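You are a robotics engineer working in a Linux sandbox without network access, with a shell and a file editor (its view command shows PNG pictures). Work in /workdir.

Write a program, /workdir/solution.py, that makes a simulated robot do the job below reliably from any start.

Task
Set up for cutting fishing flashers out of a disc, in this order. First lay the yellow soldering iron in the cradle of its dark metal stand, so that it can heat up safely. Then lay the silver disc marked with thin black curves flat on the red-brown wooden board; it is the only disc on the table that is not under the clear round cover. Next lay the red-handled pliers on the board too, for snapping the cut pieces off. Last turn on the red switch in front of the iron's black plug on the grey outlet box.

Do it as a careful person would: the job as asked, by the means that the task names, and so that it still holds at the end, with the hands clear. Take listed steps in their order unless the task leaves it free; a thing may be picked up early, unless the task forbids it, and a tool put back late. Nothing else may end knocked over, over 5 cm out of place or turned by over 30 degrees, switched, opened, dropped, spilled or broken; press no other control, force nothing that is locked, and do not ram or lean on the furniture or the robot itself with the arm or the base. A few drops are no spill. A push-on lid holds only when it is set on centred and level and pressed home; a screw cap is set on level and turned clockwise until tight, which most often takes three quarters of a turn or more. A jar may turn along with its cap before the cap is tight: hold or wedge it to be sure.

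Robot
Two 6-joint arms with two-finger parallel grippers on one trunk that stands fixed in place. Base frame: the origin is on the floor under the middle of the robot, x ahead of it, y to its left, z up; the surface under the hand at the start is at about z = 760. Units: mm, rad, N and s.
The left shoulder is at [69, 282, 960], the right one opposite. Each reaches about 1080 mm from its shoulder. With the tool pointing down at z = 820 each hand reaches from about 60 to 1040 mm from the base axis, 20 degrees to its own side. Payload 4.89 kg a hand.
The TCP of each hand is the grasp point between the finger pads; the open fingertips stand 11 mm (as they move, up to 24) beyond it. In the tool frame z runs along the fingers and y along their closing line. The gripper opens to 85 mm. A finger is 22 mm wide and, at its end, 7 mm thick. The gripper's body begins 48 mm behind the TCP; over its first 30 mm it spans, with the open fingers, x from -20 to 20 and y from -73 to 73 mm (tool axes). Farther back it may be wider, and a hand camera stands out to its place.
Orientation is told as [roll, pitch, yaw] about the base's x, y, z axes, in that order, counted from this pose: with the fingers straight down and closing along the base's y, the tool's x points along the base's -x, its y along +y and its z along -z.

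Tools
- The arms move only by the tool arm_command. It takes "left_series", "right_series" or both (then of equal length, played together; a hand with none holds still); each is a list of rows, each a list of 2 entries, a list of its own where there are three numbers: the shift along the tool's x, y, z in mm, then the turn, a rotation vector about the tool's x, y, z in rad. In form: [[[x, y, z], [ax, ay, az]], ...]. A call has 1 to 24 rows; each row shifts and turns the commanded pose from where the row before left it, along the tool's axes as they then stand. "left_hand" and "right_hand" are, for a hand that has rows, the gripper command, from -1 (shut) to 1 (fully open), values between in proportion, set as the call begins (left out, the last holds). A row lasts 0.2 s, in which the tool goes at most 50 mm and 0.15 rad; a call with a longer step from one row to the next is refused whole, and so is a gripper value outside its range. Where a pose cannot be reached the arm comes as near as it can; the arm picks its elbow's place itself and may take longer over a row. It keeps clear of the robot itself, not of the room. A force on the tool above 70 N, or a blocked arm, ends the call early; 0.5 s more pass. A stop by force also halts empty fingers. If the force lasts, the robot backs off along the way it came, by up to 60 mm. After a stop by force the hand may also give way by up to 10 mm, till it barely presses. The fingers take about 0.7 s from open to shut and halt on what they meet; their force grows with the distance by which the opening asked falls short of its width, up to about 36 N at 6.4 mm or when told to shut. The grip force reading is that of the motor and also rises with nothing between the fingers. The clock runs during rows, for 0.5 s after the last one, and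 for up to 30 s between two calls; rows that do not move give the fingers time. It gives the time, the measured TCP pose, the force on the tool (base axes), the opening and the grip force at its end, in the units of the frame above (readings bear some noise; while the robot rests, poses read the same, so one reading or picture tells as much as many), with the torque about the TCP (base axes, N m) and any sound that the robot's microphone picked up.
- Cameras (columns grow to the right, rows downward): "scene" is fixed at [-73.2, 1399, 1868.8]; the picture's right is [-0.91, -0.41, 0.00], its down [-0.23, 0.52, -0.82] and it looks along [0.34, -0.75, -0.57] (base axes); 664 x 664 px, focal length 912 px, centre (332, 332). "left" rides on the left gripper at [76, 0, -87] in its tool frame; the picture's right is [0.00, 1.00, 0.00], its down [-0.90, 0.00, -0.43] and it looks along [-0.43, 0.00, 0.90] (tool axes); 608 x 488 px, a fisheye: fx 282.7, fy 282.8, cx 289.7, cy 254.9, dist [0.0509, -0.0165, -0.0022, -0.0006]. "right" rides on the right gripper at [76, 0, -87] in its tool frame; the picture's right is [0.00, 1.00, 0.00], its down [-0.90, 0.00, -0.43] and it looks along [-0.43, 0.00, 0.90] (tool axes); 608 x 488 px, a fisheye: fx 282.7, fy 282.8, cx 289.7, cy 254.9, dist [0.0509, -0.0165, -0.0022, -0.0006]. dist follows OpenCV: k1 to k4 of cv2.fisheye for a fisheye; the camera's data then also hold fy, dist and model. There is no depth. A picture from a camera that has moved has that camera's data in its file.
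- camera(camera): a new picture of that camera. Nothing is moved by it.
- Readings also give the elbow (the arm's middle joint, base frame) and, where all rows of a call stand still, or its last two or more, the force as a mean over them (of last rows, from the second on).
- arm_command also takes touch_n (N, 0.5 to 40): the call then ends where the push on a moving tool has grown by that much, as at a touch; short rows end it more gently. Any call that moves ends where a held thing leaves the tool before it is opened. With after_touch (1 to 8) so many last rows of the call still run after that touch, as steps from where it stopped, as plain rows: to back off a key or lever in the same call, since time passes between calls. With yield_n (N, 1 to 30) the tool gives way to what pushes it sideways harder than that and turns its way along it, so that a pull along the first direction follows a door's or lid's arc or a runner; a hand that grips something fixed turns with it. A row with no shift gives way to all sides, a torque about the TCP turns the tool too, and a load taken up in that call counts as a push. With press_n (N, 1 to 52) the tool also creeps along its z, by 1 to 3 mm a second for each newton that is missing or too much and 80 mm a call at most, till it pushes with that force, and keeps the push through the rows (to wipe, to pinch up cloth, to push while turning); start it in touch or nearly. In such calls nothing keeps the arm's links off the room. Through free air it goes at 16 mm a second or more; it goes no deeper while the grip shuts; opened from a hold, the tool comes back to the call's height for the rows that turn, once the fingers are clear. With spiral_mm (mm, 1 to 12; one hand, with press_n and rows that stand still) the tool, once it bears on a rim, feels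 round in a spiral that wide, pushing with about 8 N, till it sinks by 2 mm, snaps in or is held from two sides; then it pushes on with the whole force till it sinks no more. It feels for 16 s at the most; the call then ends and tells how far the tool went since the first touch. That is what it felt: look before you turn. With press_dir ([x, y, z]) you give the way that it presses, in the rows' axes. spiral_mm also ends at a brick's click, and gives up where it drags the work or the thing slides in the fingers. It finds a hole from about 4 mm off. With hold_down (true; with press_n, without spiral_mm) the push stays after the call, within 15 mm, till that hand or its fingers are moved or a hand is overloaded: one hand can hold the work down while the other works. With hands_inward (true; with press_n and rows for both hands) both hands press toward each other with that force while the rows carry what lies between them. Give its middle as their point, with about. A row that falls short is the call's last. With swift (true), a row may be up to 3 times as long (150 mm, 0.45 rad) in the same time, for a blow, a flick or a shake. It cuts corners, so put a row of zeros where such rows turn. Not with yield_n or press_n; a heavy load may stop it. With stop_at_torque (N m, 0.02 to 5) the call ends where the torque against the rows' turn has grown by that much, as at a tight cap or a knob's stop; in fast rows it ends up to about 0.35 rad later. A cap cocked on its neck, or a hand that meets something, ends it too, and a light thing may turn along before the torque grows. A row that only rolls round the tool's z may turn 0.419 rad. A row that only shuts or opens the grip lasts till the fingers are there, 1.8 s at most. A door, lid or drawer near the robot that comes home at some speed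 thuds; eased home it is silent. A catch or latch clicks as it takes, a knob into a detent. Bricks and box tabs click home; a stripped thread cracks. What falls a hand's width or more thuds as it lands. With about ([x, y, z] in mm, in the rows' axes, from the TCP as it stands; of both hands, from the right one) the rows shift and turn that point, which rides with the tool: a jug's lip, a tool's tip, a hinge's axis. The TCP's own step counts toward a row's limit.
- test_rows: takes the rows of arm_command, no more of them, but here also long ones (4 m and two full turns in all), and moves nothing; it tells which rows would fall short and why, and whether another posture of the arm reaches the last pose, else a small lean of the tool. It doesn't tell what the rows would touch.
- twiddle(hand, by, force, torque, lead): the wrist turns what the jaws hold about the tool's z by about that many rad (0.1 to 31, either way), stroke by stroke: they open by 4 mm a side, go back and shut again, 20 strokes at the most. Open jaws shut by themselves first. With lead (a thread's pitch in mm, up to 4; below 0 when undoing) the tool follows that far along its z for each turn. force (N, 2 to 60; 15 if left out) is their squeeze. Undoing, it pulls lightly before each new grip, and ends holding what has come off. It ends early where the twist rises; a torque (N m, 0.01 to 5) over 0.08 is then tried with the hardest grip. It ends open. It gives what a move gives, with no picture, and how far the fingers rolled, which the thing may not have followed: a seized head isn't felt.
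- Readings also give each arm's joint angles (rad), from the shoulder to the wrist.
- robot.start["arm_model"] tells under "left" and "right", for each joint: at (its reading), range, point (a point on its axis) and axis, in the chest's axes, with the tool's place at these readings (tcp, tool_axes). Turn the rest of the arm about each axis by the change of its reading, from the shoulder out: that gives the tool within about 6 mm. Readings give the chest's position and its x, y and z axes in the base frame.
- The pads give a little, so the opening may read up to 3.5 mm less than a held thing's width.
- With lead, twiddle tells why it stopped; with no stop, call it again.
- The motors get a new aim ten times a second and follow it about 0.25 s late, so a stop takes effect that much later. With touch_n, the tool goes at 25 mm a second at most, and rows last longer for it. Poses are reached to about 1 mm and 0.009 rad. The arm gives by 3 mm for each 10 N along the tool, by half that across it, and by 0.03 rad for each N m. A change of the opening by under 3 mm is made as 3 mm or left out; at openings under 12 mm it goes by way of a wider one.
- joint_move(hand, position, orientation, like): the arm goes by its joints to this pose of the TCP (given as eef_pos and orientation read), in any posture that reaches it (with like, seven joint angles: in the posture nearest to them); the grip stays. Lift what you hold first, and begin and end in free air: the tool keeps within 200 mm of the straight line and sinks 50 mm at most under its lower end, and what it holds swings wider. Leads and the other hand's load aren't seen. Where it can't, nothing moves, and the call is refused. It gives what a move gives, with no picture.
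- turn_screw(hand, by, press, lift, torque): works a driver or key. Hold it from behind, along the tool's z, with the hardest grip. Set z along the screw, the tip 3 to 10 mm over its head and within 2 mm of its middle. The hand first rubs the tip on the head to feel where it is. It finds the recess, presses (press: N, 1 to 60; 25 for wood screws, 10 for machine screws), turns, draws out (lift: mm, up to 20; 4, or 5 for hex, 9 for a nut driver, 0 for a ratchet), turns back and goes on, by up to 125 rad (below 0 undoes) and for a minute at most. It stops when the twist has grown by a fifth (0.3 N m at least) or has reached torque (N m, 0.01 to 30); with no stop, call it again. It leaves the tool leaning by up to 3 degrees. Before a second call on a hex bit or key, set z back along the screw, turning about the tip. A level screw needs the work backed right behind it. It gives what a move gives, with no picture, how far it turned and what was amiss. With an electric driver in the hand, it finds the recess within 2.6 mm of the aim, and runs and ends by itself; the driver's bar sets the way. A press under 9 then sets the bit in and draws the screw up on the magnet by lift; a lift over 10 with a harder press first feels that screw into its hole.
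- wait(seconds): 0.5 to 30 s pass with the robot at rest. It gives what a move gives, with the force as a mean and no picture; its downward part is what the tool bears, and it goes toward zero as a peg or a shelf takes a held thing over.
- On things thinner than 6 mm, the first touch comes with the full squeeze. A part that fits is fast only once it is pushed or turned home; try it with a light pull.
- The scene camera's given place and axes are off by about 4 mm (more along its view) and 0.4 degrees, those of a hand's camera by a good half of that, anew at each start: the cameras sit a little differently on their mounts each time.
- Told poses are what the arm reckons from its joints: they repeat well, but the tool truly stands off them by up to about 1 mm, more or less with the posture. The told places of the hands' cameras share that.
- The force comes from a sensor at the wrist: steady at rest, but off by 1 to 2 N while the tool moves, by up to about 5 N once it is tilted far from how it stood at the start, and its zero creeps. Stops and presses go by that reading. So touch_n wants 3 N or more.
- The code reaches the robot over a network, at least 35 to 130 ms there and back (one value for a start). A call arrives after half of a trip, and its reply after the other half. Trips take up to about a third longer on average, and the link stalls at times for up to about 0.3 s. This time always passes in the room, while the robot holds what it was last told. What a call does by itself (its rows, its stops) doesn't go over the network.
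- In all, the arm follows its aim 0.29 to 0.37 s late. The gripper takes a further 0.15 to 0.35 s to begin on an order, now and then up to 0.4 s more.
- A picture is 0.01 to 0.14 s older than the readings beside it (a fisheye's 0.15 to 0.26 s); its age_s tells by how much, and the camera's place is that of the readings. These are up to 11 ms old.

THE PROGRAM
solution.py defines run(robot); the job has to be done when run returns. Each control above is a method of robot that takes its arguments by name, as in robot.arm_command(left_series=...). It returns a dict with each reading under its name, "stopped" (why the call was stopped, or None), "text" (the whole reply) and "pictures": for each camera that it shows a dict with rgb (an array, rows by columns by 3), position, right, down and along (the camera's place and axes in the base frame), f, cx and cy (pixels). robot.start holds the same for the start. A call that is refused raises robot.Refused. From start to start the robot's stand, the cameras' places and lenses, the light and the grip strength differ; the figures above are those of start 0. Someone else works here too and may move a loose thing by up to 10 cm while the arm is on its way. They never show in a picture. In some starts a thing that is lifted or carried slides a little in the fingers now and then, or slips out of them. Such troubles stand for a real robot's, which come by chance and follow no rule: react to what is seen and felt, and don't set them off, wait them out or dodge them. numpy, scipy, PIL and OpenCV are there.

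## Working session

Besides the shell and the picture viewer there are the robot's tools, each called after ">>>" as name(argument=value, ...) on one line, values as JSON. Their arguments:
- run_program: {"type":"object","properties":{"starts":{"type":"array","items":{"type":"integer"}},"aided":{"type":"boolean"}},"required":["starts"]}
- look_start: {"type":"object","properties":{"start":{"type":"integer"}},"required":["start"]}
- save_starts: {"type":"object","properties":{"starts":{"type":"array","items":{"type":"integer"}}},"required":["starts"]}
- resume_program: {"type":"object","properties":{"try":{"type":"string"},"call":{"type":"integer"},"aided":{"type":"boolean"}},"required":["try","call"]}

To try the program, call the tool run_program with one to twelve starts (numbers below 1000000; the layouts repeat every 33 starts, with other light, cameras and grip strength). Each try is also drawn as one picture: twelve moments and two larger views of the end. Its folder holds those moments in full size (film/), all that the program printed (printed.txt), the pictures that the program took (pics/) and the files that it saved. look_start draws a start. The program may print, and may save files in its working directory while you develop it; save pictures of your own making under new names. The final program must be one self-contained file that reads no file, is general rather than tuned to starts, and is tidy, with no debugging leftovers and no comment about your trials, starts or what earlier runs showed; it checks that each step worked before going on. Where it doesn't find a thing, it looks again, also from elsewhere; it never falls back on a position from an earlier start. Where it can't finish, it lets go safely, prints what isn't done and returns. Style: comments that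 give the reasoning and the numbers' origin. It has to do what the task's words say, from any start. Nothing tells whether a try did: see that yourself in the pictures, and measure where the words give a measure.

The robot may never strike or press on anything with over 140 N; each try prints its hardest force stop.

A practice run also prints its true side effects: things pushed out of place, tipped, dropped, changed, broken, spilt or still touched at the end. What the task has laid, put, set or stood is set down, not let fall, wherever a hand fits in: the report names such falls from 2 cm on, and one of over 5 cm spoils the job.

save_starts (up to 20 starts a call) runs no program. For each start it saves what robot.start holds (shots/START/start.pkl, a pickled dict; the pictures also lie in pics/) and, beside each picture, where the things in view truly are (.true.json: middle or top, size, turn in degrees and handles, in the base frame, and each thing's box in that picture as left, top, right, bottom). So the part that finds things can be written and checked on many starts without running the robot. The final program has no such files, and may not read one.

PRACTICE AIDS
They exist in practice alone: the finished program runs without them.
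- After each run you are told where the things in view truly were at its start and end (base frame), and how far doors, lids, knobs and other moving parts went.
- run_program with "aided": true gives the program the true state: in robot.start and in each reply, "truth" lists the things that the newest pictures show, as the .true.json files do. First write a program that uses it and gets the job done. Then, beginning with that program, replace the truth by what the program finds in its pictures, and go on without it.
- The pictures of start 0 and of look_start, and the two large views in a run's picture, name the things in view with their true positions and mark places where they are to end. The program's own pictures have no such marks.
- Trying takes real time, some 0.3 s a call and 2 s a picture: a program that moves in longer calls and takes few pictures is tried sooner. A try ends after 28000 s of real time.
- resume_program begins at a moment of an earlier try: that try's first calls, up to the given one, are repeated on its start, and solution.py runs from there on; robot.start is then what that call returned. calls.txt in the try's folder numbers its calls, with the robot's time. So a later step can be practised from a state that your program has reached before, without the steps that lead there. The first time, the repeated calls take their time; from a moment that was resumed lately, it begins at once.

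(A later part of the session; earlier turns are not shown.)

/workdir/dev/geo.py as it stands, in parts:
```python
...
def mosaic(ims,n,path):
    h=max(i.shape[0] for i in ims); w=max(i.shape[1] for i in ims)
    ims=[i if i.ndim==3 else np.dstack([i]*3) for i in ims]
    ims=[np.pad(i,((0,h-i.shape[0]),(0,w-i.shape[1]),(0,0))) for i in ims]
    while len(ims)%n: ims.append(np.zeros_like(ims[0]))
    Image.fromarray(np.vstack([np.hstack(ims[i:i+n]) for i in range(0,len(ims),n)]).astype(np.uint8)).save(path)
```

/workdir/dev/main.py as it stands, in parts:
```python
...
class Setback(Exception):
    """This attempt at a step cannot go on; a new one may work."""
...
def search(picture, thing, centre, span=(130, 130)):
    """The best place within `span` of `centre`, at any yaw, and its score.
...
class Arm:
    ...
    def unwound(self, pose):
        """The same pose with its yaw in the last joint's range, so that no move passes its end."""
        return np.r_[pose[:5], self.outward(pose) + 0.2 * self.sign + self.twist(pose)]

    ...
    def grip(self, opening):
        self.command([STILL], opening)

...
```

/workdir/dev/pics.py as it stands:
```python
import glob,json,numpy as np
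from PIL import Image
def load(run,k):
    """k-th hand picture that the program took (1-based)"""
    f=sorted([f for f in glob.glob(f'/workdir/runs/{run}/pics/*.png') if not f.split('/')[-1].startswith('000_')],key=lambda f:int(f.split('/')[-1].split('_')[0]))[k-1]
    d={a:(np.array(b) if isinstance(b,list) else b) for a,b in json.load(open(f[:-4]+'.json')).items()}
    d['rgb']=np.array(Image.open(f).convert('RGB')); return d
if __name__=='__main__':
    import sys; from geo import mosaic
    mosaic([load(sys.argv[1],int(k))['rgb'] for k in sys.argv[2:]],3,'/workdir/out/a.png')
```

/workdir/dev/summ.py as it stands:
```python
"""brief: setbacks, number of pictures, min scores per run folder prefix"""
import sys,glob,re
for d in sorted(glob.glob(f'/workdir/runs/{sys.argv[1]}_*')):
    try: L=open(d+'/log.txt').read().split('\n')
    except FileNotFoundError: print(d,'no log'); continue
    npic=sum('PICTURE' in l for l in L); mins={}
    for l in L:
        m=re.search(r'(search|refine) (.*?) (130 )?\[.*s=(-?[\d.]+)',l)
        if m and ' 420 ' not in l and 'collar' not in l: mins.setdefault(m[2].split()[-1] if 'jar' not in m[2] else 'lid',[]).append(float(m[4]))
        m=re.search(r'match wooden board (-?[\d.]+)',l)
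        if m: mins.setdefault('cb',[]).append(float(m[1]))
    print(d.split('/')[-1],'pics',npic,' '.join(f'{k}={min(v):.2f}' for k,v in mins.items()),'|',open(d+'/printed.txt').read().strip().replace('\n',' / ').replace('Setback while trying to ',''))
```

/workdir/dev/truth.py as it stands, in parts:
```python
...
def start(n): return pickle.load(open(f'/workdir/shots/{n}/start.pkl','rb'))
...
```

>>> run_program(starts=[48,49,50,51,52,53,54,55,56,57,58,59])

```text
start 48: the program ran to its end; ended at 221 s after 111 calls; force stops 0; side effects: none; picture: runs/016_start48/film.png
truly, at the start (base frame, mm): soldering iron middle [712.0, 203.0, 782.0], turned -90.0 degrees; iron stand cradle top [500.0, 90.0, 784.0], turned -90.0 degrees; marked disc middle [410.0, 370.0, 847.0], turned -90.0 degrees; teak board middle [700.0, 435.0, 766.0], turned -90.0 degrees; pliers middle [623.0, -293.0, 768.0], turned -72.0 degrees; first outlet switch middle [751.0, -147.0, 802.0], turned to -14.0 degrees (shut -14.0, open 14.0); bead jar lid middle [410.0, 370.0, 839.0], turned -90.0 degrees; bead jar middle [410.0, 370.0, 801.0], turned -90.0 degrees; brass wool middle [605.0, -115.0, 785.0], turned -70.0 degrees; tip cleaner pot middle [605.0, -115.0, 779.0], turned -70.0 degrees; second outlet switch middle [751.0, -250.0, 802.0], turned to -14.0 degrees (shut -14.0, open 14.0); soldering iron plug middle [825.0, -147.0, 827.0], turned -90.0 degrees; fume fan plug middle [825.0, -250.0, 827.0], turned -90.0 degrees; third outlet switch middle [751.0, -353.0, 802.0], turned to -14.0 degrees (shut -14.0, open 14.0); iron stand middle [500.0, 100.0, 787.0], turned -90.0 degrees; soldering iron cord middle [893.0, -12.0, 784.0]
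truly, at the end (base frame, mm): soldering iron middle [500.0, 85.0, 801.0], turned -90.0 degrees; iron stand cradle top [500.0, 90.0, 784.0], turned -90.0 degrees; marked disc middle [671.0, 509.0, 773.0], turned -75.0 degrees; teak board middle [700.0, 435.0, 766.0], turned -90.0 degrees; pliers middle [649.0, 349.0, 780.0], turned -134.0 degrees; first outlet switch middle [753.0, -147.0, 802.0], turned to 14.0 degrees (shut -14.0, open 14.0); bead jar lid middle [410.0, 370.0, 839.0], turned -90.0 degrees; bead jar middle [410.0, 370.0, 801.0], turned -90.0 degrees; rinse bowl middle [676.0, -770.0, 901.0], turned -90.0 degrees; third outlet switch middle [751.0, -353.0, 802.0], turned to -14.0 degrees (shut -14.0, open 14.0); steel dish middle [615.0, 750.0, 771.0], turned -87.0 degrees; pierced flasher leaf middle [616.0, 750.0, 765.0], turned -85.0 degrees
truly, parts that move: first outlet switch turns from -14 (shut) to 14 (open) degrees: -14 at the start, -14 to 14 on the way, 14 at the end; second outlet switch turns from -14 (shut) to 14 (open) degrees: -14 at the start, -14 to -14 on the way, -14 at the end; third outlet switch turns from -14 (shut) to 14 (open) degrees: -14 at the start, -14 to -14 on the way, -14 at the end; fume fan switch turns from -14 (shut) to 14 (open) degrees: -14 at the start, -14 to -14 on the way, -14 at the end
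All done.

start 49: the program ran to its end; ended at 214 s after 111 calls; force stops 0; side effects: none; picture: runs/016_start49/film.png
truly, at the start (base frame, mm): soldering iron middle [712.0, 53.0, 782.0], turned -90.0 degrees; iron stand cradle top [500.0, -60.0, 784.0], turned -90.0 degrees; marked disc middle [410.0, 220.0, 847.0], turned -90.0 degrees; teak board middle [700.0, 285.0, 766.0], turned -90.0 degrees; pliers middle [623.0, -443.0, 768.0], turned -72.0 degrees; first outlet switch middle [751.0, -297.0, 802.0], turned to -14.0 degrees (shut -14.0, open 14.0); bead jar lid middle [410.0, 220.0, 839.0], turned -90.0 degrees; second outlet switch middle [751.0, -400.0, 802.0], turned to -14.0 degrees (shut -14.0, open 14.0); brass wool middle [605.0, -265.0, 785.0], turned -70.0 degrees; fume fan plug middle [825.0, -400.0, 827.0], turned -90.0 degrees; soldering iron plug middle [825.0, -297.0, 827.0], turned -90.0 degrees; tip cleaner pot middle [605.0, -265.0, 779.0], turned -70.0 degrees; bead jar middle [410.0, 220.0, 801.0], turned -90.0 degrees; third outlet switch middle [751.0, -503.0, 802.0], turned to -14.0 degrees (shut -14.0, open 14.0); dusty carbon filter middle [919.0, 260.0, 854.0], turned -90.0 degrees; fume fan switch middle [960.0, 220.0, 916.0], turned to -14.0 degrees (shut -14.0, open 14.0)
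truly, at the end (base frame, mm): soldering iron middle [500.0, -64.0, 801.0], turned -90.0 degrees; iron stand cradle top [500.0, -60.0, 784.0], turned -90.0 degrees; marked disc middle [667.0, 357.0, 773.0], turned -74.0 degrees; teak board middle [700.0, 285.0, 766.0], turned -90.0 degrees; pliers middle [653.0, 195.0, 780.0], turned -135.0 degrees; first outlet switch middle [753.0, -297.0, 802.0], turned to 14.0 degrees (shut -14.0, open 14.0); bead jar lid middle [410.0, 220.0, 839.0], turned -90.0 degrees; bead jar middle [410.0, 220.0, 801.0], turned -90.0 degrees; steel dish middle [615.0, 600.0, 771.0], turned -87.0 degrees; pierced flasher leaf middle [616.0, 600.0, 765.0], turned -85.0 degrees; brass wool middle [606.0, -265.0, 785.0], turned -71.0 degrees; red scrap tray middle [420.0, 750.0, 771.0], turned -90.0 degrees; tip cleaner pot middle [605.0, -265.0, 779.0], turned -70.0 degrees; third outlet switch middle [751.0, -503.0, 802.0], turned to -14.0 degrees (shut -14.0, open 14.0); second outlet switch middle [751.0, -400.0, 802.0], turned to -14.0 degrees (shut -14.0, open 14.0); rough flasher leaf middle [615.0, 734.0, 761.0], turned -70.0 degrees
truly, parts that move: first outlet switch turns from -14 (shut) to 14 (open) degrees: -14 at the start, -14 to 14 on the way, 14 at the end; second outlet switch turns from -14 (shut) to 14 (open) degrees: -14 at the start, -14 to -14 on the way, -14 at the end; third outlet switch turns from -14 (shut) to 14 (open) degrees: -14 at the start, -14 to -14 on the way, -14 at the end; fume fan switch turns from -14 (shut) to 14 (open) degrees: -14 at the start, -14 to -14 on the way, -14 at the end
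All done.

start 50: the program ran to its end; ended at 208 s after 112 calls; force stops 0; side effects: none; picture: runs/016_start50/film.png
truly, at the start (base frame, mm): soldering iron middle [762.0, 153.0, 782.0], turned -90.0 degrees; iron stand cradle top [550.0, 40.0, 784.0], turned -90.0 degrees; marked disc middle [460.0, 320.0, 847.0], turned -90.0 degrees; teak board middle [750.0, 385.0, 766.0], turned -90.0 degrees; pliers middle [673.0, -343.0, 768.0], turned -72.0 degrees; first outlet switch middle [801.0, -197.0, 802.0], turned to -14.0 degrees (shut -14.0, open 14.0); bead jar lid middle [460.0, 320.0, 839.0], turned -90.0 degrees; bead jar middle [460.0, 320.0, 801.0], turned -90.0 degrees; brass wool middle [655.0, -165.0, 785.0], turned -70.0 degrees; tip cleaner pot middle [655.0, -165.0, 779.0], turned -70.0 degrees; second outlet switch middle [801.0, -300.0, 802.0], turned to -14.0 degrees (shut -14.0, open 14.0); iron stand middle [550.0, 50.0, 787.0], turned -90.0 degrees; soldering iron plug middle [875.0, -197.0, 827.0], turned -90.0 degrees; fume fan plug middle [875.0, -300.0, 827.0], turned -90.0 degrees; third outlet switch middle [801.0, -403.0, 802.0], turned to -14.0 degrees (shut -14.0, open 14.0)
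truly, at the end (base frame, mm): soldering iron middle [550.0, 32.0, 801.0], turned -90.0 degrees; iron stand cradle top [550.0, 40.0, 784.0], turned -90.0 degrees; marked disc middle [718.0, 458.0, 773.0], turned -75.0 degrees; teak board middle [750.0, 385.0, 766.0], turned -90.0 degrees; pliers middle [703.0, 301.0, 780.0], turned -135.0 degrees; first outlet switch middle [803.0, -197.0, 802.0], turned to 14.0 degrees (shut -14.0, open 14.0); bead jar lid middle [460.0, 320.0, 839.0], turned -90.0 degrees; bead jar middle [460.0, 320.0, 801.0], turned -90.0 degrees; steel dish middle [665.0, 700.0, 771.0], turned -87.0 degrees; pierced flasher leaf middle [666.0, 700.0, 765.0], turned -85.0 degrees
truly, parts that move: first outlet switch turns from -14 (shut) to 14 (open) degrees: -14 at the start, -14 to 14 on the way, 14 at the end; second outlet switch turns from -14 (shut) to 14 (open) degrees: -14 at the start, -14 to -14 on the way, -14 at the end; third outlet switch turns from -14 (shut) to 14 (open) degrees: -14 at the start, -14 to -14 on the way, -14 at the end; fume fan switch turns from -14 (shut) to 14 (open) degrees: -14 at the start, -14 to -14 on the way, -14 at the end; right tackle box latch turns from 0 (shut) to 80 (open) degrees: -0 at the start, -0 to -0 on the way, -0 at the end
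All done.

start 51: the program ran to its end; ended at 248 s after 143 calls; force stops 0; side effects: none; picture: runs/016_start51/film.png
truly, at the start (base frame, mm): soldering iron middle [712.0, 153.0, 782.0], turned -90.0 degrees; iron stand cradle top [500.0, 40.0, 784.0], turned -90.0 degrees; marked disc middle [410.0, 320.0, 847.0], turned -90.0 degrees; teak board middle [700.0, 385.0, 766.0], turned -90.0 degrees; pliers middle [623.0, -343.0, 768.0], turned -72.0 degrees; first outlet switch middle [751.0, -197.0, 802.0], turned to -14.0 degrees (shut -14.0, open 14.0); brass wool middle [605.0, -165.0, 785.0], turned -70.0 degrees; bead jar lid middle [410.0, 320.0, 839.0], turned -90.0 degrees; tip cleaner pot middle [605.0, -165.0, 779.0], turned -70.0 degrees; bead jar middle [410.0, 320.0, 801.0], turned -90.0 degrees; second outlet switch middle [751.0, -300.0, 802.0], turned to -14.0 degrees (shut -14.0, open 14.0); iron stand middle [500.0, 50.0, 787.0], turned -90.0 degrees; soldering iron plug middle [825.0, -197.0, 827.0], turned -90.0 degrees; fume fan plug middle [825.0, -300.0, 827.0], turned -90.0 degrees; third outlet switch middle [751.0, -403.0, 802.0], turned to -14.0 degrees (shut -14.0, open 14.0)
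truly, at the end (base frame, mm): soldering iron middle [500.0, 30.0, 800.0], turned -90.0 degrees; iron stand cradle top [500.0, 40.0, 784.0], turned -90.0 degrees; marked disc middle [666.0, 456.0, 773.0], turned -75.0 degrees; teak board middle [700.0, 385.0, 766.0], turned -90.0 degrees; pliers middle [647.0, 289.0, 780.0], turned -135.0 degrees; first outlet switch middle [753.0, -197.0, 802.0], turned to 14.0 degrees (shut -14.0, open 14.0); bead jar lid middle [410.0, 320.0, 839.0], turned -90.0 degrees; bead jar middle [410.0, 320.0, 801.0], turned -90.0 degrees; steel dish middle [615.0, 700.0, 771.0], turned -87.0 degrees; pierced flasher leaf middle [616.0, 700.0, 765.0], turned -85.0 degrees; third outlet switch middle [751.0, -403.0, 802.0], turned to -14.0 degrees (shut -14.0, open 14.0)
truly, parts that move: first outlet switch turns from -14 (shut) to 14 (open) degrees: -14 at the start, -14 to 14 on the way, 14 at the end; second outlet switch turns from -14 (shut) to 14 (open) degrees: -14 at the start, -14 to -14 on the way, -14 at the end; third outlet switch turns from -14 (shut) to 14 (open) degrees: -14 at the start, -14 to -14 on the way, -14 at the end; fume fan switch turns from -14 (shut) to 14 (open) degrees: -14 at the start, -14 to -14 on the way, -14 at the end; right tackle box latch turns from 0 (shut) to 80 (open) degrees: -0 at the start, -0 to -0 on the way, -0 at the end
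All done.

start 52: the program ran to its end; ended at 215 s after 112 calls; force stops 0; side effects: none; picture: runs/016_start52/film.png
truly, at the start (base frame, mm): soldering iron middle [762.0, 103.0, 782.0], turned -90.0 degrees; iron stand cradle top [550.0, -10.0, 784.0], turned -90.0 degrees; marked disc middle [460.0, 270.0, 847.0], turned -90.0 degrees; teak board middle [750.0, 335.0, 766.0], turned -90.0 degrees; pliers middle [673.0, -393.0, 768.0], turned -72.0 degrees; first outlet switch middle [801.0, -247.0, 802.0], turned to -14.0 degrees (shut -14.0, open 14.0); brass wool middle [655.0, -215.0, 785.0], turned -70.0 degrees; bead jar lid middle [460.0, 270.0, 839.0], turned -90.0 degrees; tip cleaner pot middle [655.0, -215.0, 779.0], turned -70.0 degrees; bead jar middle [460.0, 270.0, 801.0], turned -90.0 degrees; second outlet switch middle [801.0, -350.0, 802.0], turned to -14.0 degrees (shut -14.0, open 14.0); soldering iron plug middle [875.0, -247.0, 827.0], turned -90.0 degrees; iron stand middle [550.0, 0.0, 787.0], turned -90.0 degrees; dusty carbon filter middle [969.0, 310.0, 854.0], turned -90.0 degrees; fume fan plug middle [875.0, -350.0, 827.0], turned -90.0 degrees; fume fan switch middle [1010.0, 270.0, 916.0], turned to -14.0 degrees (shut -14.0, open 14.0)
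truly, at the end (base frame, mm): soldering iron middle [550.0, -24.0, 800.0], turned -90.0 degrees; iron stand cradle top [550.0, -10.0, 784.0], turned -90.0 degrees; marked disc middle [715.0, 406.0, 773.0], turned -75.0 degrees; teak board middle [750.0, 335.0, 766.0], turned -90.0 degrees; pliers middle [698.0, 239.0, 780.0], turned -134.0 degrees; first outlet switch middle [803.0, -247.0, 802.0], turned to 14.0 degrees (shut -14.0, open 14.0); bead jar lid middle [460.0, 270.0, 839.0], turned -90.0 degrees; bead jar middle [460.0, 270.0, 801.0], turned -90.0 degrees; steel dish middle [665.0, 650.0, 771.0], turned -87.0 degrees; pierced flasher leaf middle [666.0, 650.0, 765.0], turned -85.0 degrees; brass wool middle [655.0, -215.0, 785.0], turned -70.0 degrees; tip cleaner pot middle [655.0, -215.0, 779.0], turned -70.0 degrees
truly, parts that move: first outlet switch turns from -14 (shut) to 14 (open) degrees: -14 at the start, -14 to 14 on the way, 14 at the end; second outlet switch turns from -14 (shut) to 14 (open) degrees: -14 at the start, -14 to -14 on the way, -14 at the end; fume fan switch turns from -14 (shut) to 14 (open) degrees: -14 at the start, -14 to -14 on the way, -14 at the end; right tackle box latch turns from 0 (shut) to 80 (open) degrees: -0 at the start, -0 to -0 on the way, -0 at the end; third outlet switch turns from -14 (shut) to 14 (open) degrees: -14 at the start, -14 to -14 on the way, -14 at the end
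All done.

start 53: the program ran to its end; ended at 213 s after 113 calls; force stops 0; side effects: none; picture: runs/016_start53/film.png
truly, at the start (base frame, mm): soldering iron middle [812.0, 53.0, 782.0], turned -90.0 degrees; iron stand cradle top [600.0, -60.0, 784.0], turned -90.0 degrees; marked disc middle [510.0, 220.0, 847.0], turned -90.0 degrees; teak board middle [800.0, 285.0, 766.0], turned -90.0 degrees; pliers middle [723.0, -443.0, 768.0], turned -72.0 degrees; first outlet switch middle [851.0, -297.0, 802.0], turned to -14.0 degrees (shut -14.0, open 14.0); bead jar lid middle [510.0, 220.0, 839.0], turned -90.0 degrees; bead jar middle [510.0, 220.0, 801.0], turned -90.0 degrees; brass wool middle [705.0, -265.0, 785.0], turned -70.0 degrees; tip cleaner pot middle [705.0, -265.0, 779.0], turned -70.0 degrees; iron stand middle [600.0, -50.0, 787.0], turned -90.0 degrees; second outlet switch middle [851.0, -400.0, 802.0], turned to -14.0 degrees (shut -14.0, open 14.0); soldering iron plug middle [925.0, -297.0, 827.0], turned -90.0 degrees; fume fan plug middle [925.0, -400.0, 827.0], turned -90.0 degrees; third outlet switch middle [851.0, -503.0, 802.0], turned to -14.0 degrees (shut -14.0, open 14.0)
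truly, at the end (base frame, mm): soldering iron middle [601.0, -63.0, 801.0], turned -89.0 degrees; iron stand cradle top [600.0, -60.0, 784.0], turned -90.0 degrees; marked disc middle [768.0, 358.0, 773.0], turned -75.0 degrees; teak board middle [800.0, 285.0, 766.0], turned -90.0 degrees; pliers middle [753.0, 199.0, 780.0], turned -135.0 degrees; first outlet switch middle [853.0, -297.0, 802.0], turned to 14.0 degrees (shut -14.0, open 14.0); bead jar lid middle [510.0, 220.0, 839.0], turned -90.0 degrees; bead jar middle [510.0, 220.0, 801.0], turned -90.0 degrees; steel dish middle [715.0, 600.0, 771.0], turned -87.0 degrees; pierced flasher leaf middle [716.0, 600.0, 765.0], turned -85.0 degrees; brass wool middle [705.0, -265.0, 785.0], turned -70.0 degrees
truly, parts that move: first outlet switch turns from -14 (shut) to 14 (open) degrees: -14 at the start, -14 to 14 on the way, 14 at the end; second outlet switch turns from -14 (shut) to 14 (open) degrees: -14 at the start, -14 to -14 on the way, -14 at the end; third outlet switch turns from -14 (shut) to 14 (open) degrees: -14 at the start, -14 to -14 on the way, -14 at the end; fume fan switch turns from -14 (shut) to 14 (open) degrees: -14 at the start, -14 to -14 on the way, -14 at the end; right tackle box latch turns from 0 (shut) to 80 (open) degrees: -0 at the start, -0 to -0 on the way, -0 at the end
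All done.

start 54: the program ran to its end; ended at 211 s after 112 calls; force stops 0; side effects: none; picture: runs/016_start54/film.png
truly, at the start (base frame, mm): soldering iron middle [762.0, 53.0, 782.0], turned -90.0 degrees; iron stand cradle top [550.0, -60.0, 784.0], turned -90.0 degrees; marked disc middle [460.0, 220.0, 847.0], turned -90.0 degrees; teak board middle [750.0, 285.0, 766.0], turned -90.0 degrees; pliers middle [673.0, -443.0, 768.0], turned -72.0 degrees; first outlet switch middle [801.0, -297.0, 802.0], turned to -14.0 degrees (shut -14.0, open 14.0); bead jar lid middle [460.0, 220.0, 839.0], turned -90.0 degrees; bead jar middle [460.0, 220.0, 801.0], turned -90.0 degrees; brass wool middle [655.0, -265.0, 785.0], turned -70.0 degrees; tip cleaner pot middle [655.0, -265.0, 779.0], turned -70.0 degrees; iron stand middle [550.0, -50.0, 787.0], turned -90.0 degrees; second outlet switch middle [801.0, -400.0, 802.0], turned to -14.0 degrees (shut -14.0, open 14.0); soldering iron plug middle [875.0, -297.0, 827.0], turned -90.0 degrees; fume fan plug middle [875.0, -400.0, 827.0], turned -90.0 degrees; dusty carbon filter middle [969.0, 260.0, 854.0], turned -90.0 degrees; third outlet switch middle [801.0, -503.0, 802.0], turned to -14.0 degrees (shut -14.0, open 14.0)
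truly, at the end (base frame, mm): soldering iron middle [550.0, -66.0, 801.0], turned -90.0 degrees; iron stand cradle top [550.0, -60.0, 784.0], turned -90.0 degrees; marked disc middle [716.0, 358.0, 773.0], turned -75.0 degrees; teak board middle [750.0, 285.0, 766.0], turned -90.0 degrees; pliers middle [698.0, 196.0, 780.0], turned -135.0 degrees; first outlet switch middle [803.0, -297.0, 802.0], turned to 14.0 degrees (shut -14.0, open 14.0); bead jar lid middle [460.0, 220.0, 839.0], turned -90.0 degrees; bead jar middle [460.0, 220.0, 801.0], turned -90.0 degrees; steel dish middle [665.0, 600.0, 771.0], turned -87.0 degrees; spoilt leaf middle [453.0, 750.0, 765.0], turned -82.0 degrees; pierced flasher leaf middle [666.0, 600.0, 765.0], turned -85.0 degrees; red scrap tray middle [470.0, 750.0, 771.0], turned -90.0 degrees; spoilt leaf middle [489.0, 750.0, 765.0], turned 103.0 degrees; brass wool middle [655.0, -265.0, 785.0], turned -70.0 degrees; tip cleaner pot middle [655.0, -265.0, 779.0], turned -70.0 degrees
truly, parts that move: first outlet switch turns from -14 (shut) to 14 (open) degrees: -14 at the start, -14 to 14 on the way, 14 at the end; second outlet switch turns from -14 (shut) to 14 (open) degrees: -14 at the start, -14 to -14 on the way, -14 at the end; third outlet switch turns from -14 (shut) to 14 (open) degrees: -14 at the start, -14 to -14 on the way, -14 at the end; fume fan switch turns from -14 (shut) to 14 (open) degrees: -14 at the start, -14 to -14 on the way, -14 at the end; right tackle box latch turns from 0 (shut) to 80 (open) degrees: -0 at the start, -0 to -0 on the way, -0 at the end
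All done.

start 55: the program ran to its end; ended at 215 s after 112 calls; force stops 0; side effects: none; picture: runs/016_start55/film.png
truly, at the start (base frame, mm): soldering iron middle [712.0, 203.0, 782.0], turned -90.0 degrees; iron stand cradle top [500.0, 90.0, 784.0], turned -90.0 degrees; marked disc middle [410.0, 370.0, 847.0], turned -90.0 degrees; teak board middle [700.0, 435.0, 766.0], turned -90.0 degrees; pliers middle [623.0, -293.0, 768.0], turned -72.0 degrees; first outlet switch middle [751.0, -147.0, 802.0], turned to -14.0 degrees (shut -14.0, open 14.0); brass wool middle [605.0, -115.0, 785.0], turned -70.0 degrees; tip cleaner pot middle [605.0, -115.0, 779.0], turned -70.0 degrees; soldering iron plug middle [825.0, -147.0, 827.0], turned -90.0 degrees; second outlet switch middle [751.0, -250.0, 802.0], turned to -14.0 degrees (shut -14.0, open 14.0); fume fan plug middle [825.0, -250.0, 827.0], turned -90.0 degrees; bead jar lid middle [410.0, 370.0, 839.0], turned -90.0 degrees; fume fan switch middle [960.0, 370.0, 916.0], turned to -14.0 degrees (shut -14.0, open 14.0); dusty carbon filter middle [919.0, 410.0, 854.0], turned -90.0 degrees; third outlet switch middle [751.0, -353.0, 802.0], turned to -14.0 degrees (shut -14.0, open 14.0); bead jar middle [410.0, 370.0, 801.0], turned -90.0 degrees
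truly, at the end (base frame, mm): soldering iron middle [500.0, 82.0, 801.0], turned -90.0 degrees; iron stand cradle top [500.0, 90.0, 784.0], turned -90.0 degrees; marked disc middle [668.0, 507.0, 773.0], turned -74.0 degrees; teak board middle [700.0, 435.0, 766.0], turned -90.0 degrees; pliers middle [652.0, 344.0, 780.0], turned -134.0 degrees; first outlet switch middle [753.0, -147.0, 802.0], turned to 14.0 degrees (shut -14.0, open 14.0); bead jar lid middle [410.0, 370.0, 839.0], turned -90.0 degrees; bead jar middle [410.0, 370.0, 801.0], turned -90.0 degrees; rinse bowl middle [676.0, -770.0, 901.0], turned -90.0 degrees; third outlet switch middle [751.0, -353.0, 802.0], turned to -14.0 degrees (shut -14.0, open 14.0); steel dish middle [615.0, 750.0, 771.0], turned -87.0 degrees; pierced flasher leaf middle [616.0, 750.0, 765.0], turned -85.0 degrees
truly, parts that move: first outlet switch turns from -14 (shut) to 14 (open) degrees: -14 at the start, -14 to 14 on the way, 14 at the end; second outlet switch turns from -14 (shut) to 14 (open) degrees: -14 at the start, -14 to -14 on the way, -14 at the end; fume fan switch turns from -14 (shut) to 14 (open) degrees: -14 at the start, -14 to -14 on the way, -14 at the end; third outlet switch turns from -14 (shut) to 14 (open) degrees: -14 at the start, -14 to -14 on the way, -14 at the end
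All done.

start 56: the program ran to its end; ended at 216 s after 111 calls; force stops 0; side effects: none; picture: runs/016_start56/film.png
truly, at the start (base frame, mm): soldering iron middle [712.0, 53.0, 782.0], turned -90.0 degrees; iron stand cradle top [500.0, -60.0, 784.0], turned -90.0 degrees; marked disc middle [410.0, 220.0, 847.0], turned -90.0 degrees; teak board middle [700.0, 285.0, 766.0], turned -90.0 degrees; pliers middle [623.0, -443.0, 768.0], turned -72.0 degrees; first outlet switch middle [751.0, -297.0, 802.0], turned to -14.0 degrees (shut -14.0, open 14.0); bead jar lid middle [410.0, 220.0, 839.0], turned -90.0 degrees; brass wool middle [605.0, -265.0, 785.0], turned -70.0 degrees; bead jar middle [410.0, 220.0, 801.0], turned -90.0 degrees; tip cleaner pot middle [605.0, -265.0, 779.0], turned -70.0 degrees; iron stand middle [500.0, -50.0, 787.0], turned -90.0 degrees; soldering iron plug middle [825.0, -297.0, 827.0], turned -90.0 degrees; dusty carbon filter middle [919.0, 260.0, 854.0], turned -90.0 degrees; second outlet switch middle [751.0, -400.0, 802.0], turned to -14.0 degrees (shut -14.0, open 14.0); fume fan switch middle [960.0, 220.0, 916.0], turned to -14.0 degrees (shut -14.0, open 14.0); fume fan middle [948.0, 260.0, 835.0], turned -90.0 degrees
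truly, at the end (base frame, mm): soldering iron middle [500.0, -66.0, 801.0], turned -90.0 degrees; iron stand cradle top [500.0, -60.0, 784.0], turned -90.0 degrees; marked disc middle [666.0, 356.0, 773.0], turned -75.0 degrees; teak board middle [700.0, 285.0, 766.0], turned -90.0 degrees; pliers middle [647.0, 193.0, 780.0], turned -135.0 degrees; first outlet switch middle [753.0, -297.0, 802.0], turned to 14.0 degrees (shut -14.0, open 14.0); steel dish middle [615.0, 600.0, 771.0], turned -87.0 degrees; pierced flasher leaf middle [616.0, 600.0, 765.0], turned -85.0 degrees; bead jar middle [410.0, 220.0, 801.0], turned -90.0 degrees; brass wool middle [605.0, -265.0, 785.0], turned -70.0 degrees; tip cleaner pot middle [605.0, -265.0, 779.0], turned -70.0 degrees; third outlet switch middle [751.0, -503.0, 802.0], turned to -14.0 degrees (shut -14.0, open 14.0); second outlet switch middle [751.0, -400.0, 802.0], turned to -14.0 degrees (shut -14.0, open 14.0); rough flasher leaf middle [615.0, 734.0, 761.0], turned -70.0 degrees; spindle cover middle [765.0, 585.0, 788.0], turned -90.0 degrees
truly, parts that move: first outlet switch turns from -14 (shut) to 14 (open) degrees: -14 at the start, -14 to 14 on the way, 14 at the end; second outlet switch turns from -14 (shut) to 14 (open) degrees: -14 at the start, -14 to -14 on the way, -14 at the end; fume fan switch turns from -14 (shut) to 14 (open) degrees: -14 at the start, -14 to -14 on the way, -14 at the end; third outlet switch turns from -14 (shut) to 14 (open) degrees: -14 at the start, -14 to -14 on the way, -14 at the end
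All done.

start 57: the program ran to its end; ended at 211 s after 115 calls; force stops 0; side effects: none; picture: runs/016_start57/film.png
truly, at the start (base frame, mm): soldering iron middle [762.0, 153.0, 782.0], turned -90.0 degrees; iron stand cradle top [550.0, 40.0, 784.0], turned -90.0 degrees; marked disc middle [460.0, 320.0, 847.0], turned -90.0 degrees; teak board middle [750.0, 385.0, 766.0], turned -90.0 degrees; pliers middle [673.0, -343.0, 768.0], turned -72.0 degrees; first outlet switch middle [801.0, -197.0, 802.0], turned to -14.0 degrees (shut -14.0, open 14.0); brass wool middle [655.0, -165.0, 785.0], turned -70.0 degrees; tip cleaner pot middle [655.0, -165.0, 779.0], turned -70.0 degrees; second outlet switch middle [801.0, -300.0, 802.0], turned to -14.0 degrees (shut -14.0, open 14.0); bead jar lid middle [460.0, 320.0, 839.0], turned -90.0 degrees; soldering iron plug middle [875.0, -197.0, 827.0], turned -90.0 degrees; fume fan plug middle [875.0, -300.0, 827.0], turned -90.0 degrees; third outlet switch middle [801.0, -403.0, 802.0], turned to -14.0 degrees (shut -14.0, open 14.0); bead jar middle [460.0, 320.0, 801.0], turned -90.0 degrees; dusty carbon filter middle [969.0, 360.0, 854.0], turned -90.0 degrees; fume fan switch middle [1010.0, 320.0, 916.0], turned to -14.0 degrees (shut -14.0, open 14.0)
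truly, at the end (base frame, mm): soldering iron middle [550.0, 33.0, 801.0], turned -90.0 degrees; iron stand cradle top [550.0, 40.0, 784.0], turned -90.0 degrees; marked disc middle [715.0, 457.0, 773.0], turned -75.0 degrees; teak board middle [750.0, 385.0, 766.0], turned -90.0 degrees; pliers middle [701.0, 297.0, 780.0], turned -134.0 degrees; first outlet switch middle [803.0, -197.0, 802.0], turned to 14.0 degrees (shut -14.0, open 14.0); bead jar lid middle [460.0, 320.0, 839.0], turned -90.0 degrees; bead jar middle [460.0, 320.0, 801.0], turned -90.0 degrees; steel dish middle [665.0, 700.0, 771.0], turned -87.0 degrees; pierced flasher leaf middle [666.0, 700.0, 765.0], turned -85.0 degrees
truly, parts that move: first outlet switch turns from -14 (shut) to 14 (open) degrees: -14 at the start, -14 to 14 on the way, 14 at the end; second outlet switch turns from -14 (shut) to 14 (open) degrees: -14 at the start, -14 to -14 on the way, -14 at the end; third outlet switch turns from -14 (shut) to 14 (open) degrees: -14 at the start, -14 to -14 on the way, -14 at the end; fume fan switch turns from -14 (shut) to 14 (open) degrees: -14 at the start, -14 to -14 on the way, -14 at the end
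All done.

start 58: the program ran to its end; ended at 204 s after 114 calls; force stops 0; side effects: none; picture: runs/016_start58/film.png
truly, at the start (base frame, mm): soldering iron middle [712.0, 153.0, 782.0], turned -90.0 degrees; iron stand cradle top [500.0, 40.0, 784.0], turned -90.0 degrees; marked disc middle [410.0, 320.0, 847.0], turned -90.0 degrees; teak board middle [700.0, 385.0, 766.0], turned -90.0 degrees; pliers middle [623.0, -343.0, 768.0], turned -72.0 degrees; first outlet switch middle [751.0, -197.0, 802.0], turned to -14.0 degrees (shut -14.0, open 14.0); brass wool middle [605.0, -165.0, 785.0], turned -70.0 degrees; tip cleaner pot middle [605.0, -165.0, 779.0], turned -70.0 degrees; fume fan switch middle [960.0, 320.0, 916.0], turned to -14.0 degrees (shut -14.0, open 14.0); second outlet switch middle [751.0, -300.0, 802.0], turned to -14.0 degrees (shut -14.0, open 14.0); dusty carbon filter middle [919.0, 360.0, 854.0], turned -90.0 degrees; soldering iron plug middle [825.0, -197.0, 827.0], turned -90.0 degrees; iron stand middle [500.0, 50.0, 787.0], turned -90.0 degrees; bead jar lid middle [410.0, 320.0, 839.0], turned -90.0 degrees; fume fan middle [948.0, 360.0, 835.0], turned -90.0 degrees; fume fan plug middle [825.0, -300.0, 827.0], turned -90.0 degrees
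truly, at the end (base frame, mm): soldering iron middle [500.0, 26.0, 800.0], turned -90.0 degrees; iron stand cradle top [500.0, 40.0, 784.0], turned -90.0 degrees; marked disc middle [667.0, 457.0, 773.0], turned -76.0 degrees; teak board middle [700.0, 385.0, 766.0], turned -90.0 degrees; pliers middle [645.0, 295.0, 780.0], turned -135.0 degrees; first outlet switch middle [753.0, -197.0, 802.0], turned to 14.0 degrees (shut -14.0, open 14.0); bead jar lid middle [410.0, 320.0, 839.0], turned -90.0 degrees; bead jar middle [410.0, 320.0, 801.0], turned -90.0 degrees; steel dish middle [615.0, 700.0, 771.0], turned -87.0 degrees; pierced flasher leaf middle [616.0, 700.0, 765.0], turned -85.0 degrees; third outlet switch middle [751.0, -403.0, 802.0], turned to -14.0 degrees (shut -14.0, open 14.0); brass wool middle [605.0, -167.0, 785.0], turned -66.0 degrees
truly, parts that move: first outlet switch turns from -14 (shut) to 14 (open) degrees: -14 at the start, -14 to 14 on the way, 14 at the end; fume fan switch turns from -14 (shut) to 14 (open) degrees: -14 at the start, -14 to -14 on the way, -14 at the end; second outlet switch turns from -14 (shut) to 14 (open) degrees: -14 at the start, -14 to -14 on the way, -14 at the end; third outlet switch turns from -14 (shut) to 14 (open) degrees: -14 at the start, -14 to -14 on the way, -14 at the end; right tackle box latch turns from 0 (shut) to 80 (open) degrees: -0 at the start, -0 to -0 on the way, -0 at the end
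All done.

start 59: the program ran to its end; ended at 217 s after 112 calls; force stops 0; side effects: none; picture: runs/016_start59/film.png
truly, at the start (base frame, mm): soldering iron middle [762.0, 103.0, 782.0], turned -90.0 degrees; iron stand cradle top [550.0, -10.0, 784.0], turned -90.0 degrees; marked disc middle [460.0, 270.0, 847.0], turned -90.0 degrees; teak board middle [750.0, 335.0, 766.0], turned -90.0 degrees; pliers middle [673.0, -393.0, 768.0], turned -72.0 degrees; first outlet switch middle [801.0, -247.0, 802.0], turned to -14.0 degrees (shut -14.0, open 14.0); bead jar lid middle [460.0, 270.0, 839.0], turned -90.0 degrees; brass wool middle [655.0, -215.0, 785.0], turned -70.0 degrees; tip cleaner pot middle [655.0, -215.0, 779.0], turned -70.0 degrees; bead jar middle [460.0, 270.0, 801.0], turned -90.0 degrees; soldering iron plug middle [875.0, -247.0, 827.0], turned -90.0 degrees; iron stand middle [550.0, 0.0, 787.0], turned -90.0 degrees; second outlet switch middle [801.0, -350.0, 802.0], turned to -14.0 degrees (shut -14.0, open 14.0); fume fan plug middle [875.0, -350.0, 827.0], turned -90.0 degrees; third outlet switch middle [801.0, -453.0, 802.0], turned to -14.0 degrees (shut -14.0, open 14.0); soldering iron cord middle [943.0, -112.0, 784.0]
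truly, at the end (base frame, mm): soldering iron middle [550.0, -19.0, 801.0], turned -90.0 degrees; iron stand cradle top [550.0, -10.0, 784.0], turned -90.0 degrees; marked disc middle [717.0, 407.0, 773.0], turned -75.0 degrees; teak board middle [750.0, 335.0, 766.0], turned -90.0 degrees; pliers middle [696.0, 245.0, 780.0], turned -135.0 degrees; first outlet switch middle [803.0, -247.0, 802.0], turned to 14.0 degrees (shut -14.0, open 14.0); bead jar lid middle [460.0, 270.0, 839.0], turned -90.0 degrees; bead jar middle [460.0, 270.0, 801.0], turned -90.0 degrees; steel dish middle [665.0, 650.0, 771.0], turned -87.0 degrees; pierced flasher leaf middle [666.0, 650.0, 765.0], turned -85.0 degrees; brass wool middle [656.0, -216.0, 785.0], turned -71.0 degrees; tip cleaner pot middle [655.0, -215.0, 779.0], turned -70.0 degrees
truly, parts that move: first outlet switch turns from -14 (shut) to 14 (open) degrees: -14 at the start, -14 to 14 on the way, 14 at the end; second outlet switch turns from -14 (shut) to 14 (open) degrees: -14 at the start, -14 to -14 on the way, -14 at the end; third outlet switch turns from -14 (shut) to 14 (open) degrees: -14 at the start, -14 to -14 on the way, -14 at the end; fume fan switch turns from -14 (shut) to 14 (open) degrees: -14 at the start, -14 to -14 on the way, -14 at the end; right tackle box latch turns from 0 (shut) to 80 (open) degrees: -0 at the start, -0 to -0 on the way, -0 at the end
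All done.
```

```bash
cd /workdir
cp dev/main.py dev/main_v2_good.py; python3 dev/summ.py 016; ls runs/016_start58/film | tail -4; grep -h "click" runs/01[56]_*/log.txt | sed -E 's/.* F (\[.*\]) w.*el [0-9.]+ (.{0,40}).*/\1 \2/' | tr '\n' ';'; python3 - <<'E'
import sys; sys.path.insert(0,'/workdir/dev')
from pics import load; from geo import *
from PIL import Image; import glob
ims=[load('016_start58',k)['rgb'] for k in (23,24,25)]
mosaic(ims,3,'/workdir/out/a.png')
E
```

```text
016_start48 pics 26 board=0.92 stand=0.60 iron=0.83 disc=0.91 lid=0.85 cb=0.54 pliers=0.85 plug=0.80 | All done.
016_start49 pics 26 board=0.96 stand=0.63 iron=0.80 disc=0.98 lid=0.87 cb=0.64 pliers=0.91 plug=0.78 | All done.
016_start50 pics 26 board=0.97 stand=0.70 iron=0.78 disc=0.93 lid=0.86 cb=0.57 pliers=0.84 plug=0.77 | All done.
016_start51 pics 33 board=0.97 stand=0.74 iron=0.78 disc=0.93 lid=0.88 cb=0.48 pliers=0.00 plug=0.78 | All done.
016_start52 pics 26 board=0.91 stand=0.73 iron=0.76 disc=0.95 lid=0.87 cb=0.57 pliers=0.70 plug=0.80 | All done.
016_start53 pics 26 board=0.96 stand=0.62 iron=0.82 disc=0.87 lid=0.90 cb=0.49 pliers=0.74 plug=0.78 | All done.
016_start54 pics 26 board=0.90 stand=0.63 iron=0.62 disc=0.88 lid=0.89 cb=0.53 pliers=0.66 plug=0.83 | All done.
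016_start55 pics 26 board=0.98 stand=0.74 iron=0.84 disc=0.96 lid=0.87 cb=0.60 pliers=0.90 plug=0.83 | All done.
016_start56 pics 26 board=0.97 stand=0.68 iron=0.87 disc=0.92 lid=0.87 cb=0.62 pliers=0.84 plug=0.72 | All done.
016_start57 pics 26 board=0.97 stand=0.66 iron=0.82 disc=0.96 lid=0.85 cb=0.61 pliers=0.84 plug=0.80 | All done.
016_start58 pics 27 board=0.96 stand=0.76 iron=0.76 disc=0.93 lid=0.85 cb=0.58 pliers=0.85 plug=0.77 | All done.
016_start59 pics 26 board=0.97 stand=0.67 iron=0.63 disc=0.96 lid=0.80 cb=0.64 pliers=0.78 plug=0.76 | All done.
08_142s.png
09_161s.png
10_191s.png
11_204s.png
[2.2 0.3 9.2] click ;[ 3.4 -0.6 14.4] click ;[ 3.3 -2.5 22.3] click ;[ 1.5 -0.4  6.4] click ;[ 2.4  0.7 10.9] click ;[1.3 1.2 6.1] click ;[ 3.3 -0.7  7.7] click ;[ 2.  -1.1  4.5] click ;[2.  1.1 5. ] click ;[ 1.3 -0.9  5.4] click ;[ 2.5 -0.2  7.6] click ;[ 0.9 -2.2  6.7] click ;[ 2.9 -1.8  6.8] click ;[ 3.  -1.7 11.3] click ;[ 1.6 -0.6  6.1] click ;[ 2.2 -0.7  9.3] click ;[2.9 0.2 5.1] click ;[ 4.8 -0.5 21.7] click ;[1.  1.6 5.1] click ;[1.2 0.5 8.3] click ;
```

View /workdir/out/a.png

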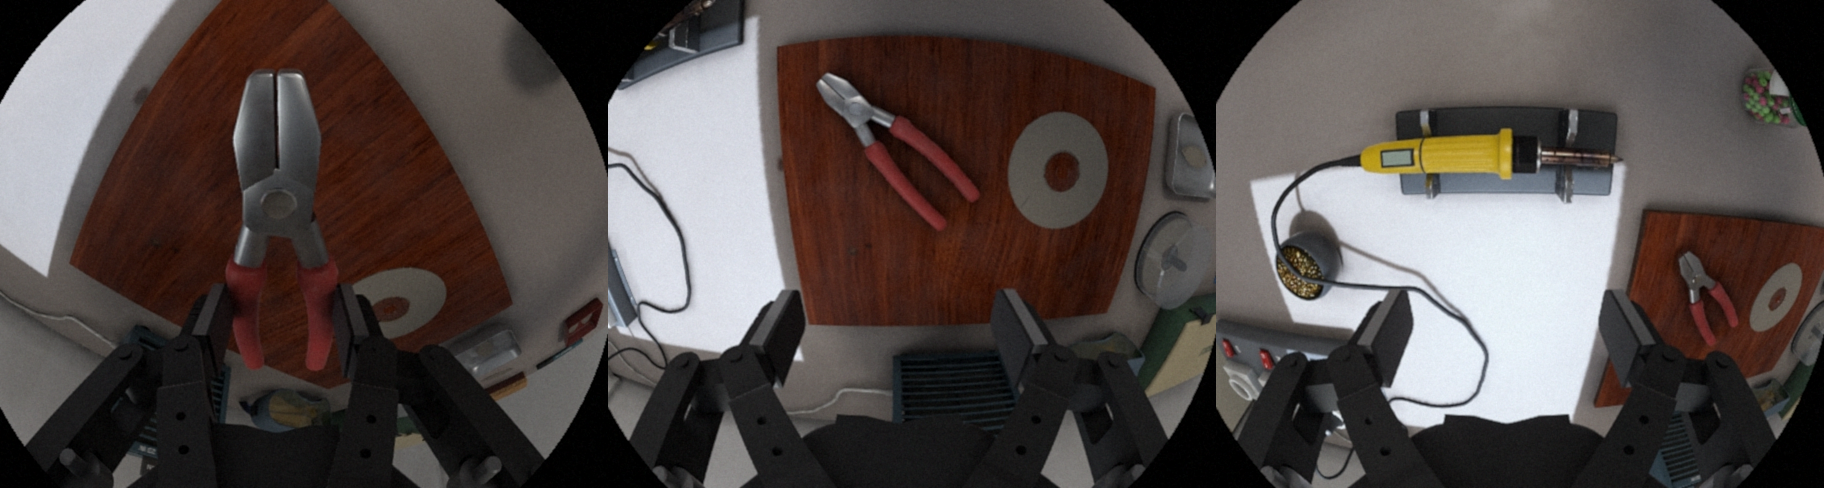

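```bash
cd /workdir && cat > dev/force.py <<'E'


# ======== development only: forced drops, to exercise the recovery
import os as _os, re as _re
_CASES = CASES_HERE
_m = _re.search(r'start(\d+)', _os.getcwd())
_case = list(_CASES[(int(_m[1]) if _m else np.random.default_rng().integers(1000)) % len(_CASES)])
_move3 = Arm.move
def _move4(self, goal, **k):
    kind = {True: 'iron', False: 'pliers'}[self.held_width < 35] if self.held_width > 5 else 'disc'
    if _case and self.taken_at is not None and kind == _case[0] and np.linalg.norm((goal - self.pose)[:2]) > 80:
        print('FORCED', _case, _m and _m[1]); f = _case[1]; _case.clear()
        _move3(self, self.pose + f * (self.unwound(goal) - self.pose), **k)
        self.grip(self.held_width + 25); self.grip(0)
        raise Setback('forced drop')
    return _move3(self, goal, **k)
Arm.move = _move4
E
cat > dev/build_force.sh <<'E'
#!/bin/bash
cd /workdir; (cat dev/main.py dev/tail.py; sed "s/CASES_HERE/$1/" dev/force.py) > solution.py; python3 -c "import solution" && rm -rf __pycache__
E
chmod +x dev/build_force.sh; dev/build_force.sh "[('pliers',0.27),('pliers',0.18),('pliers',0.42),('iron',0.55),('iron',0.82),('iron',1.0)]"
```

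```text
(no output)
```

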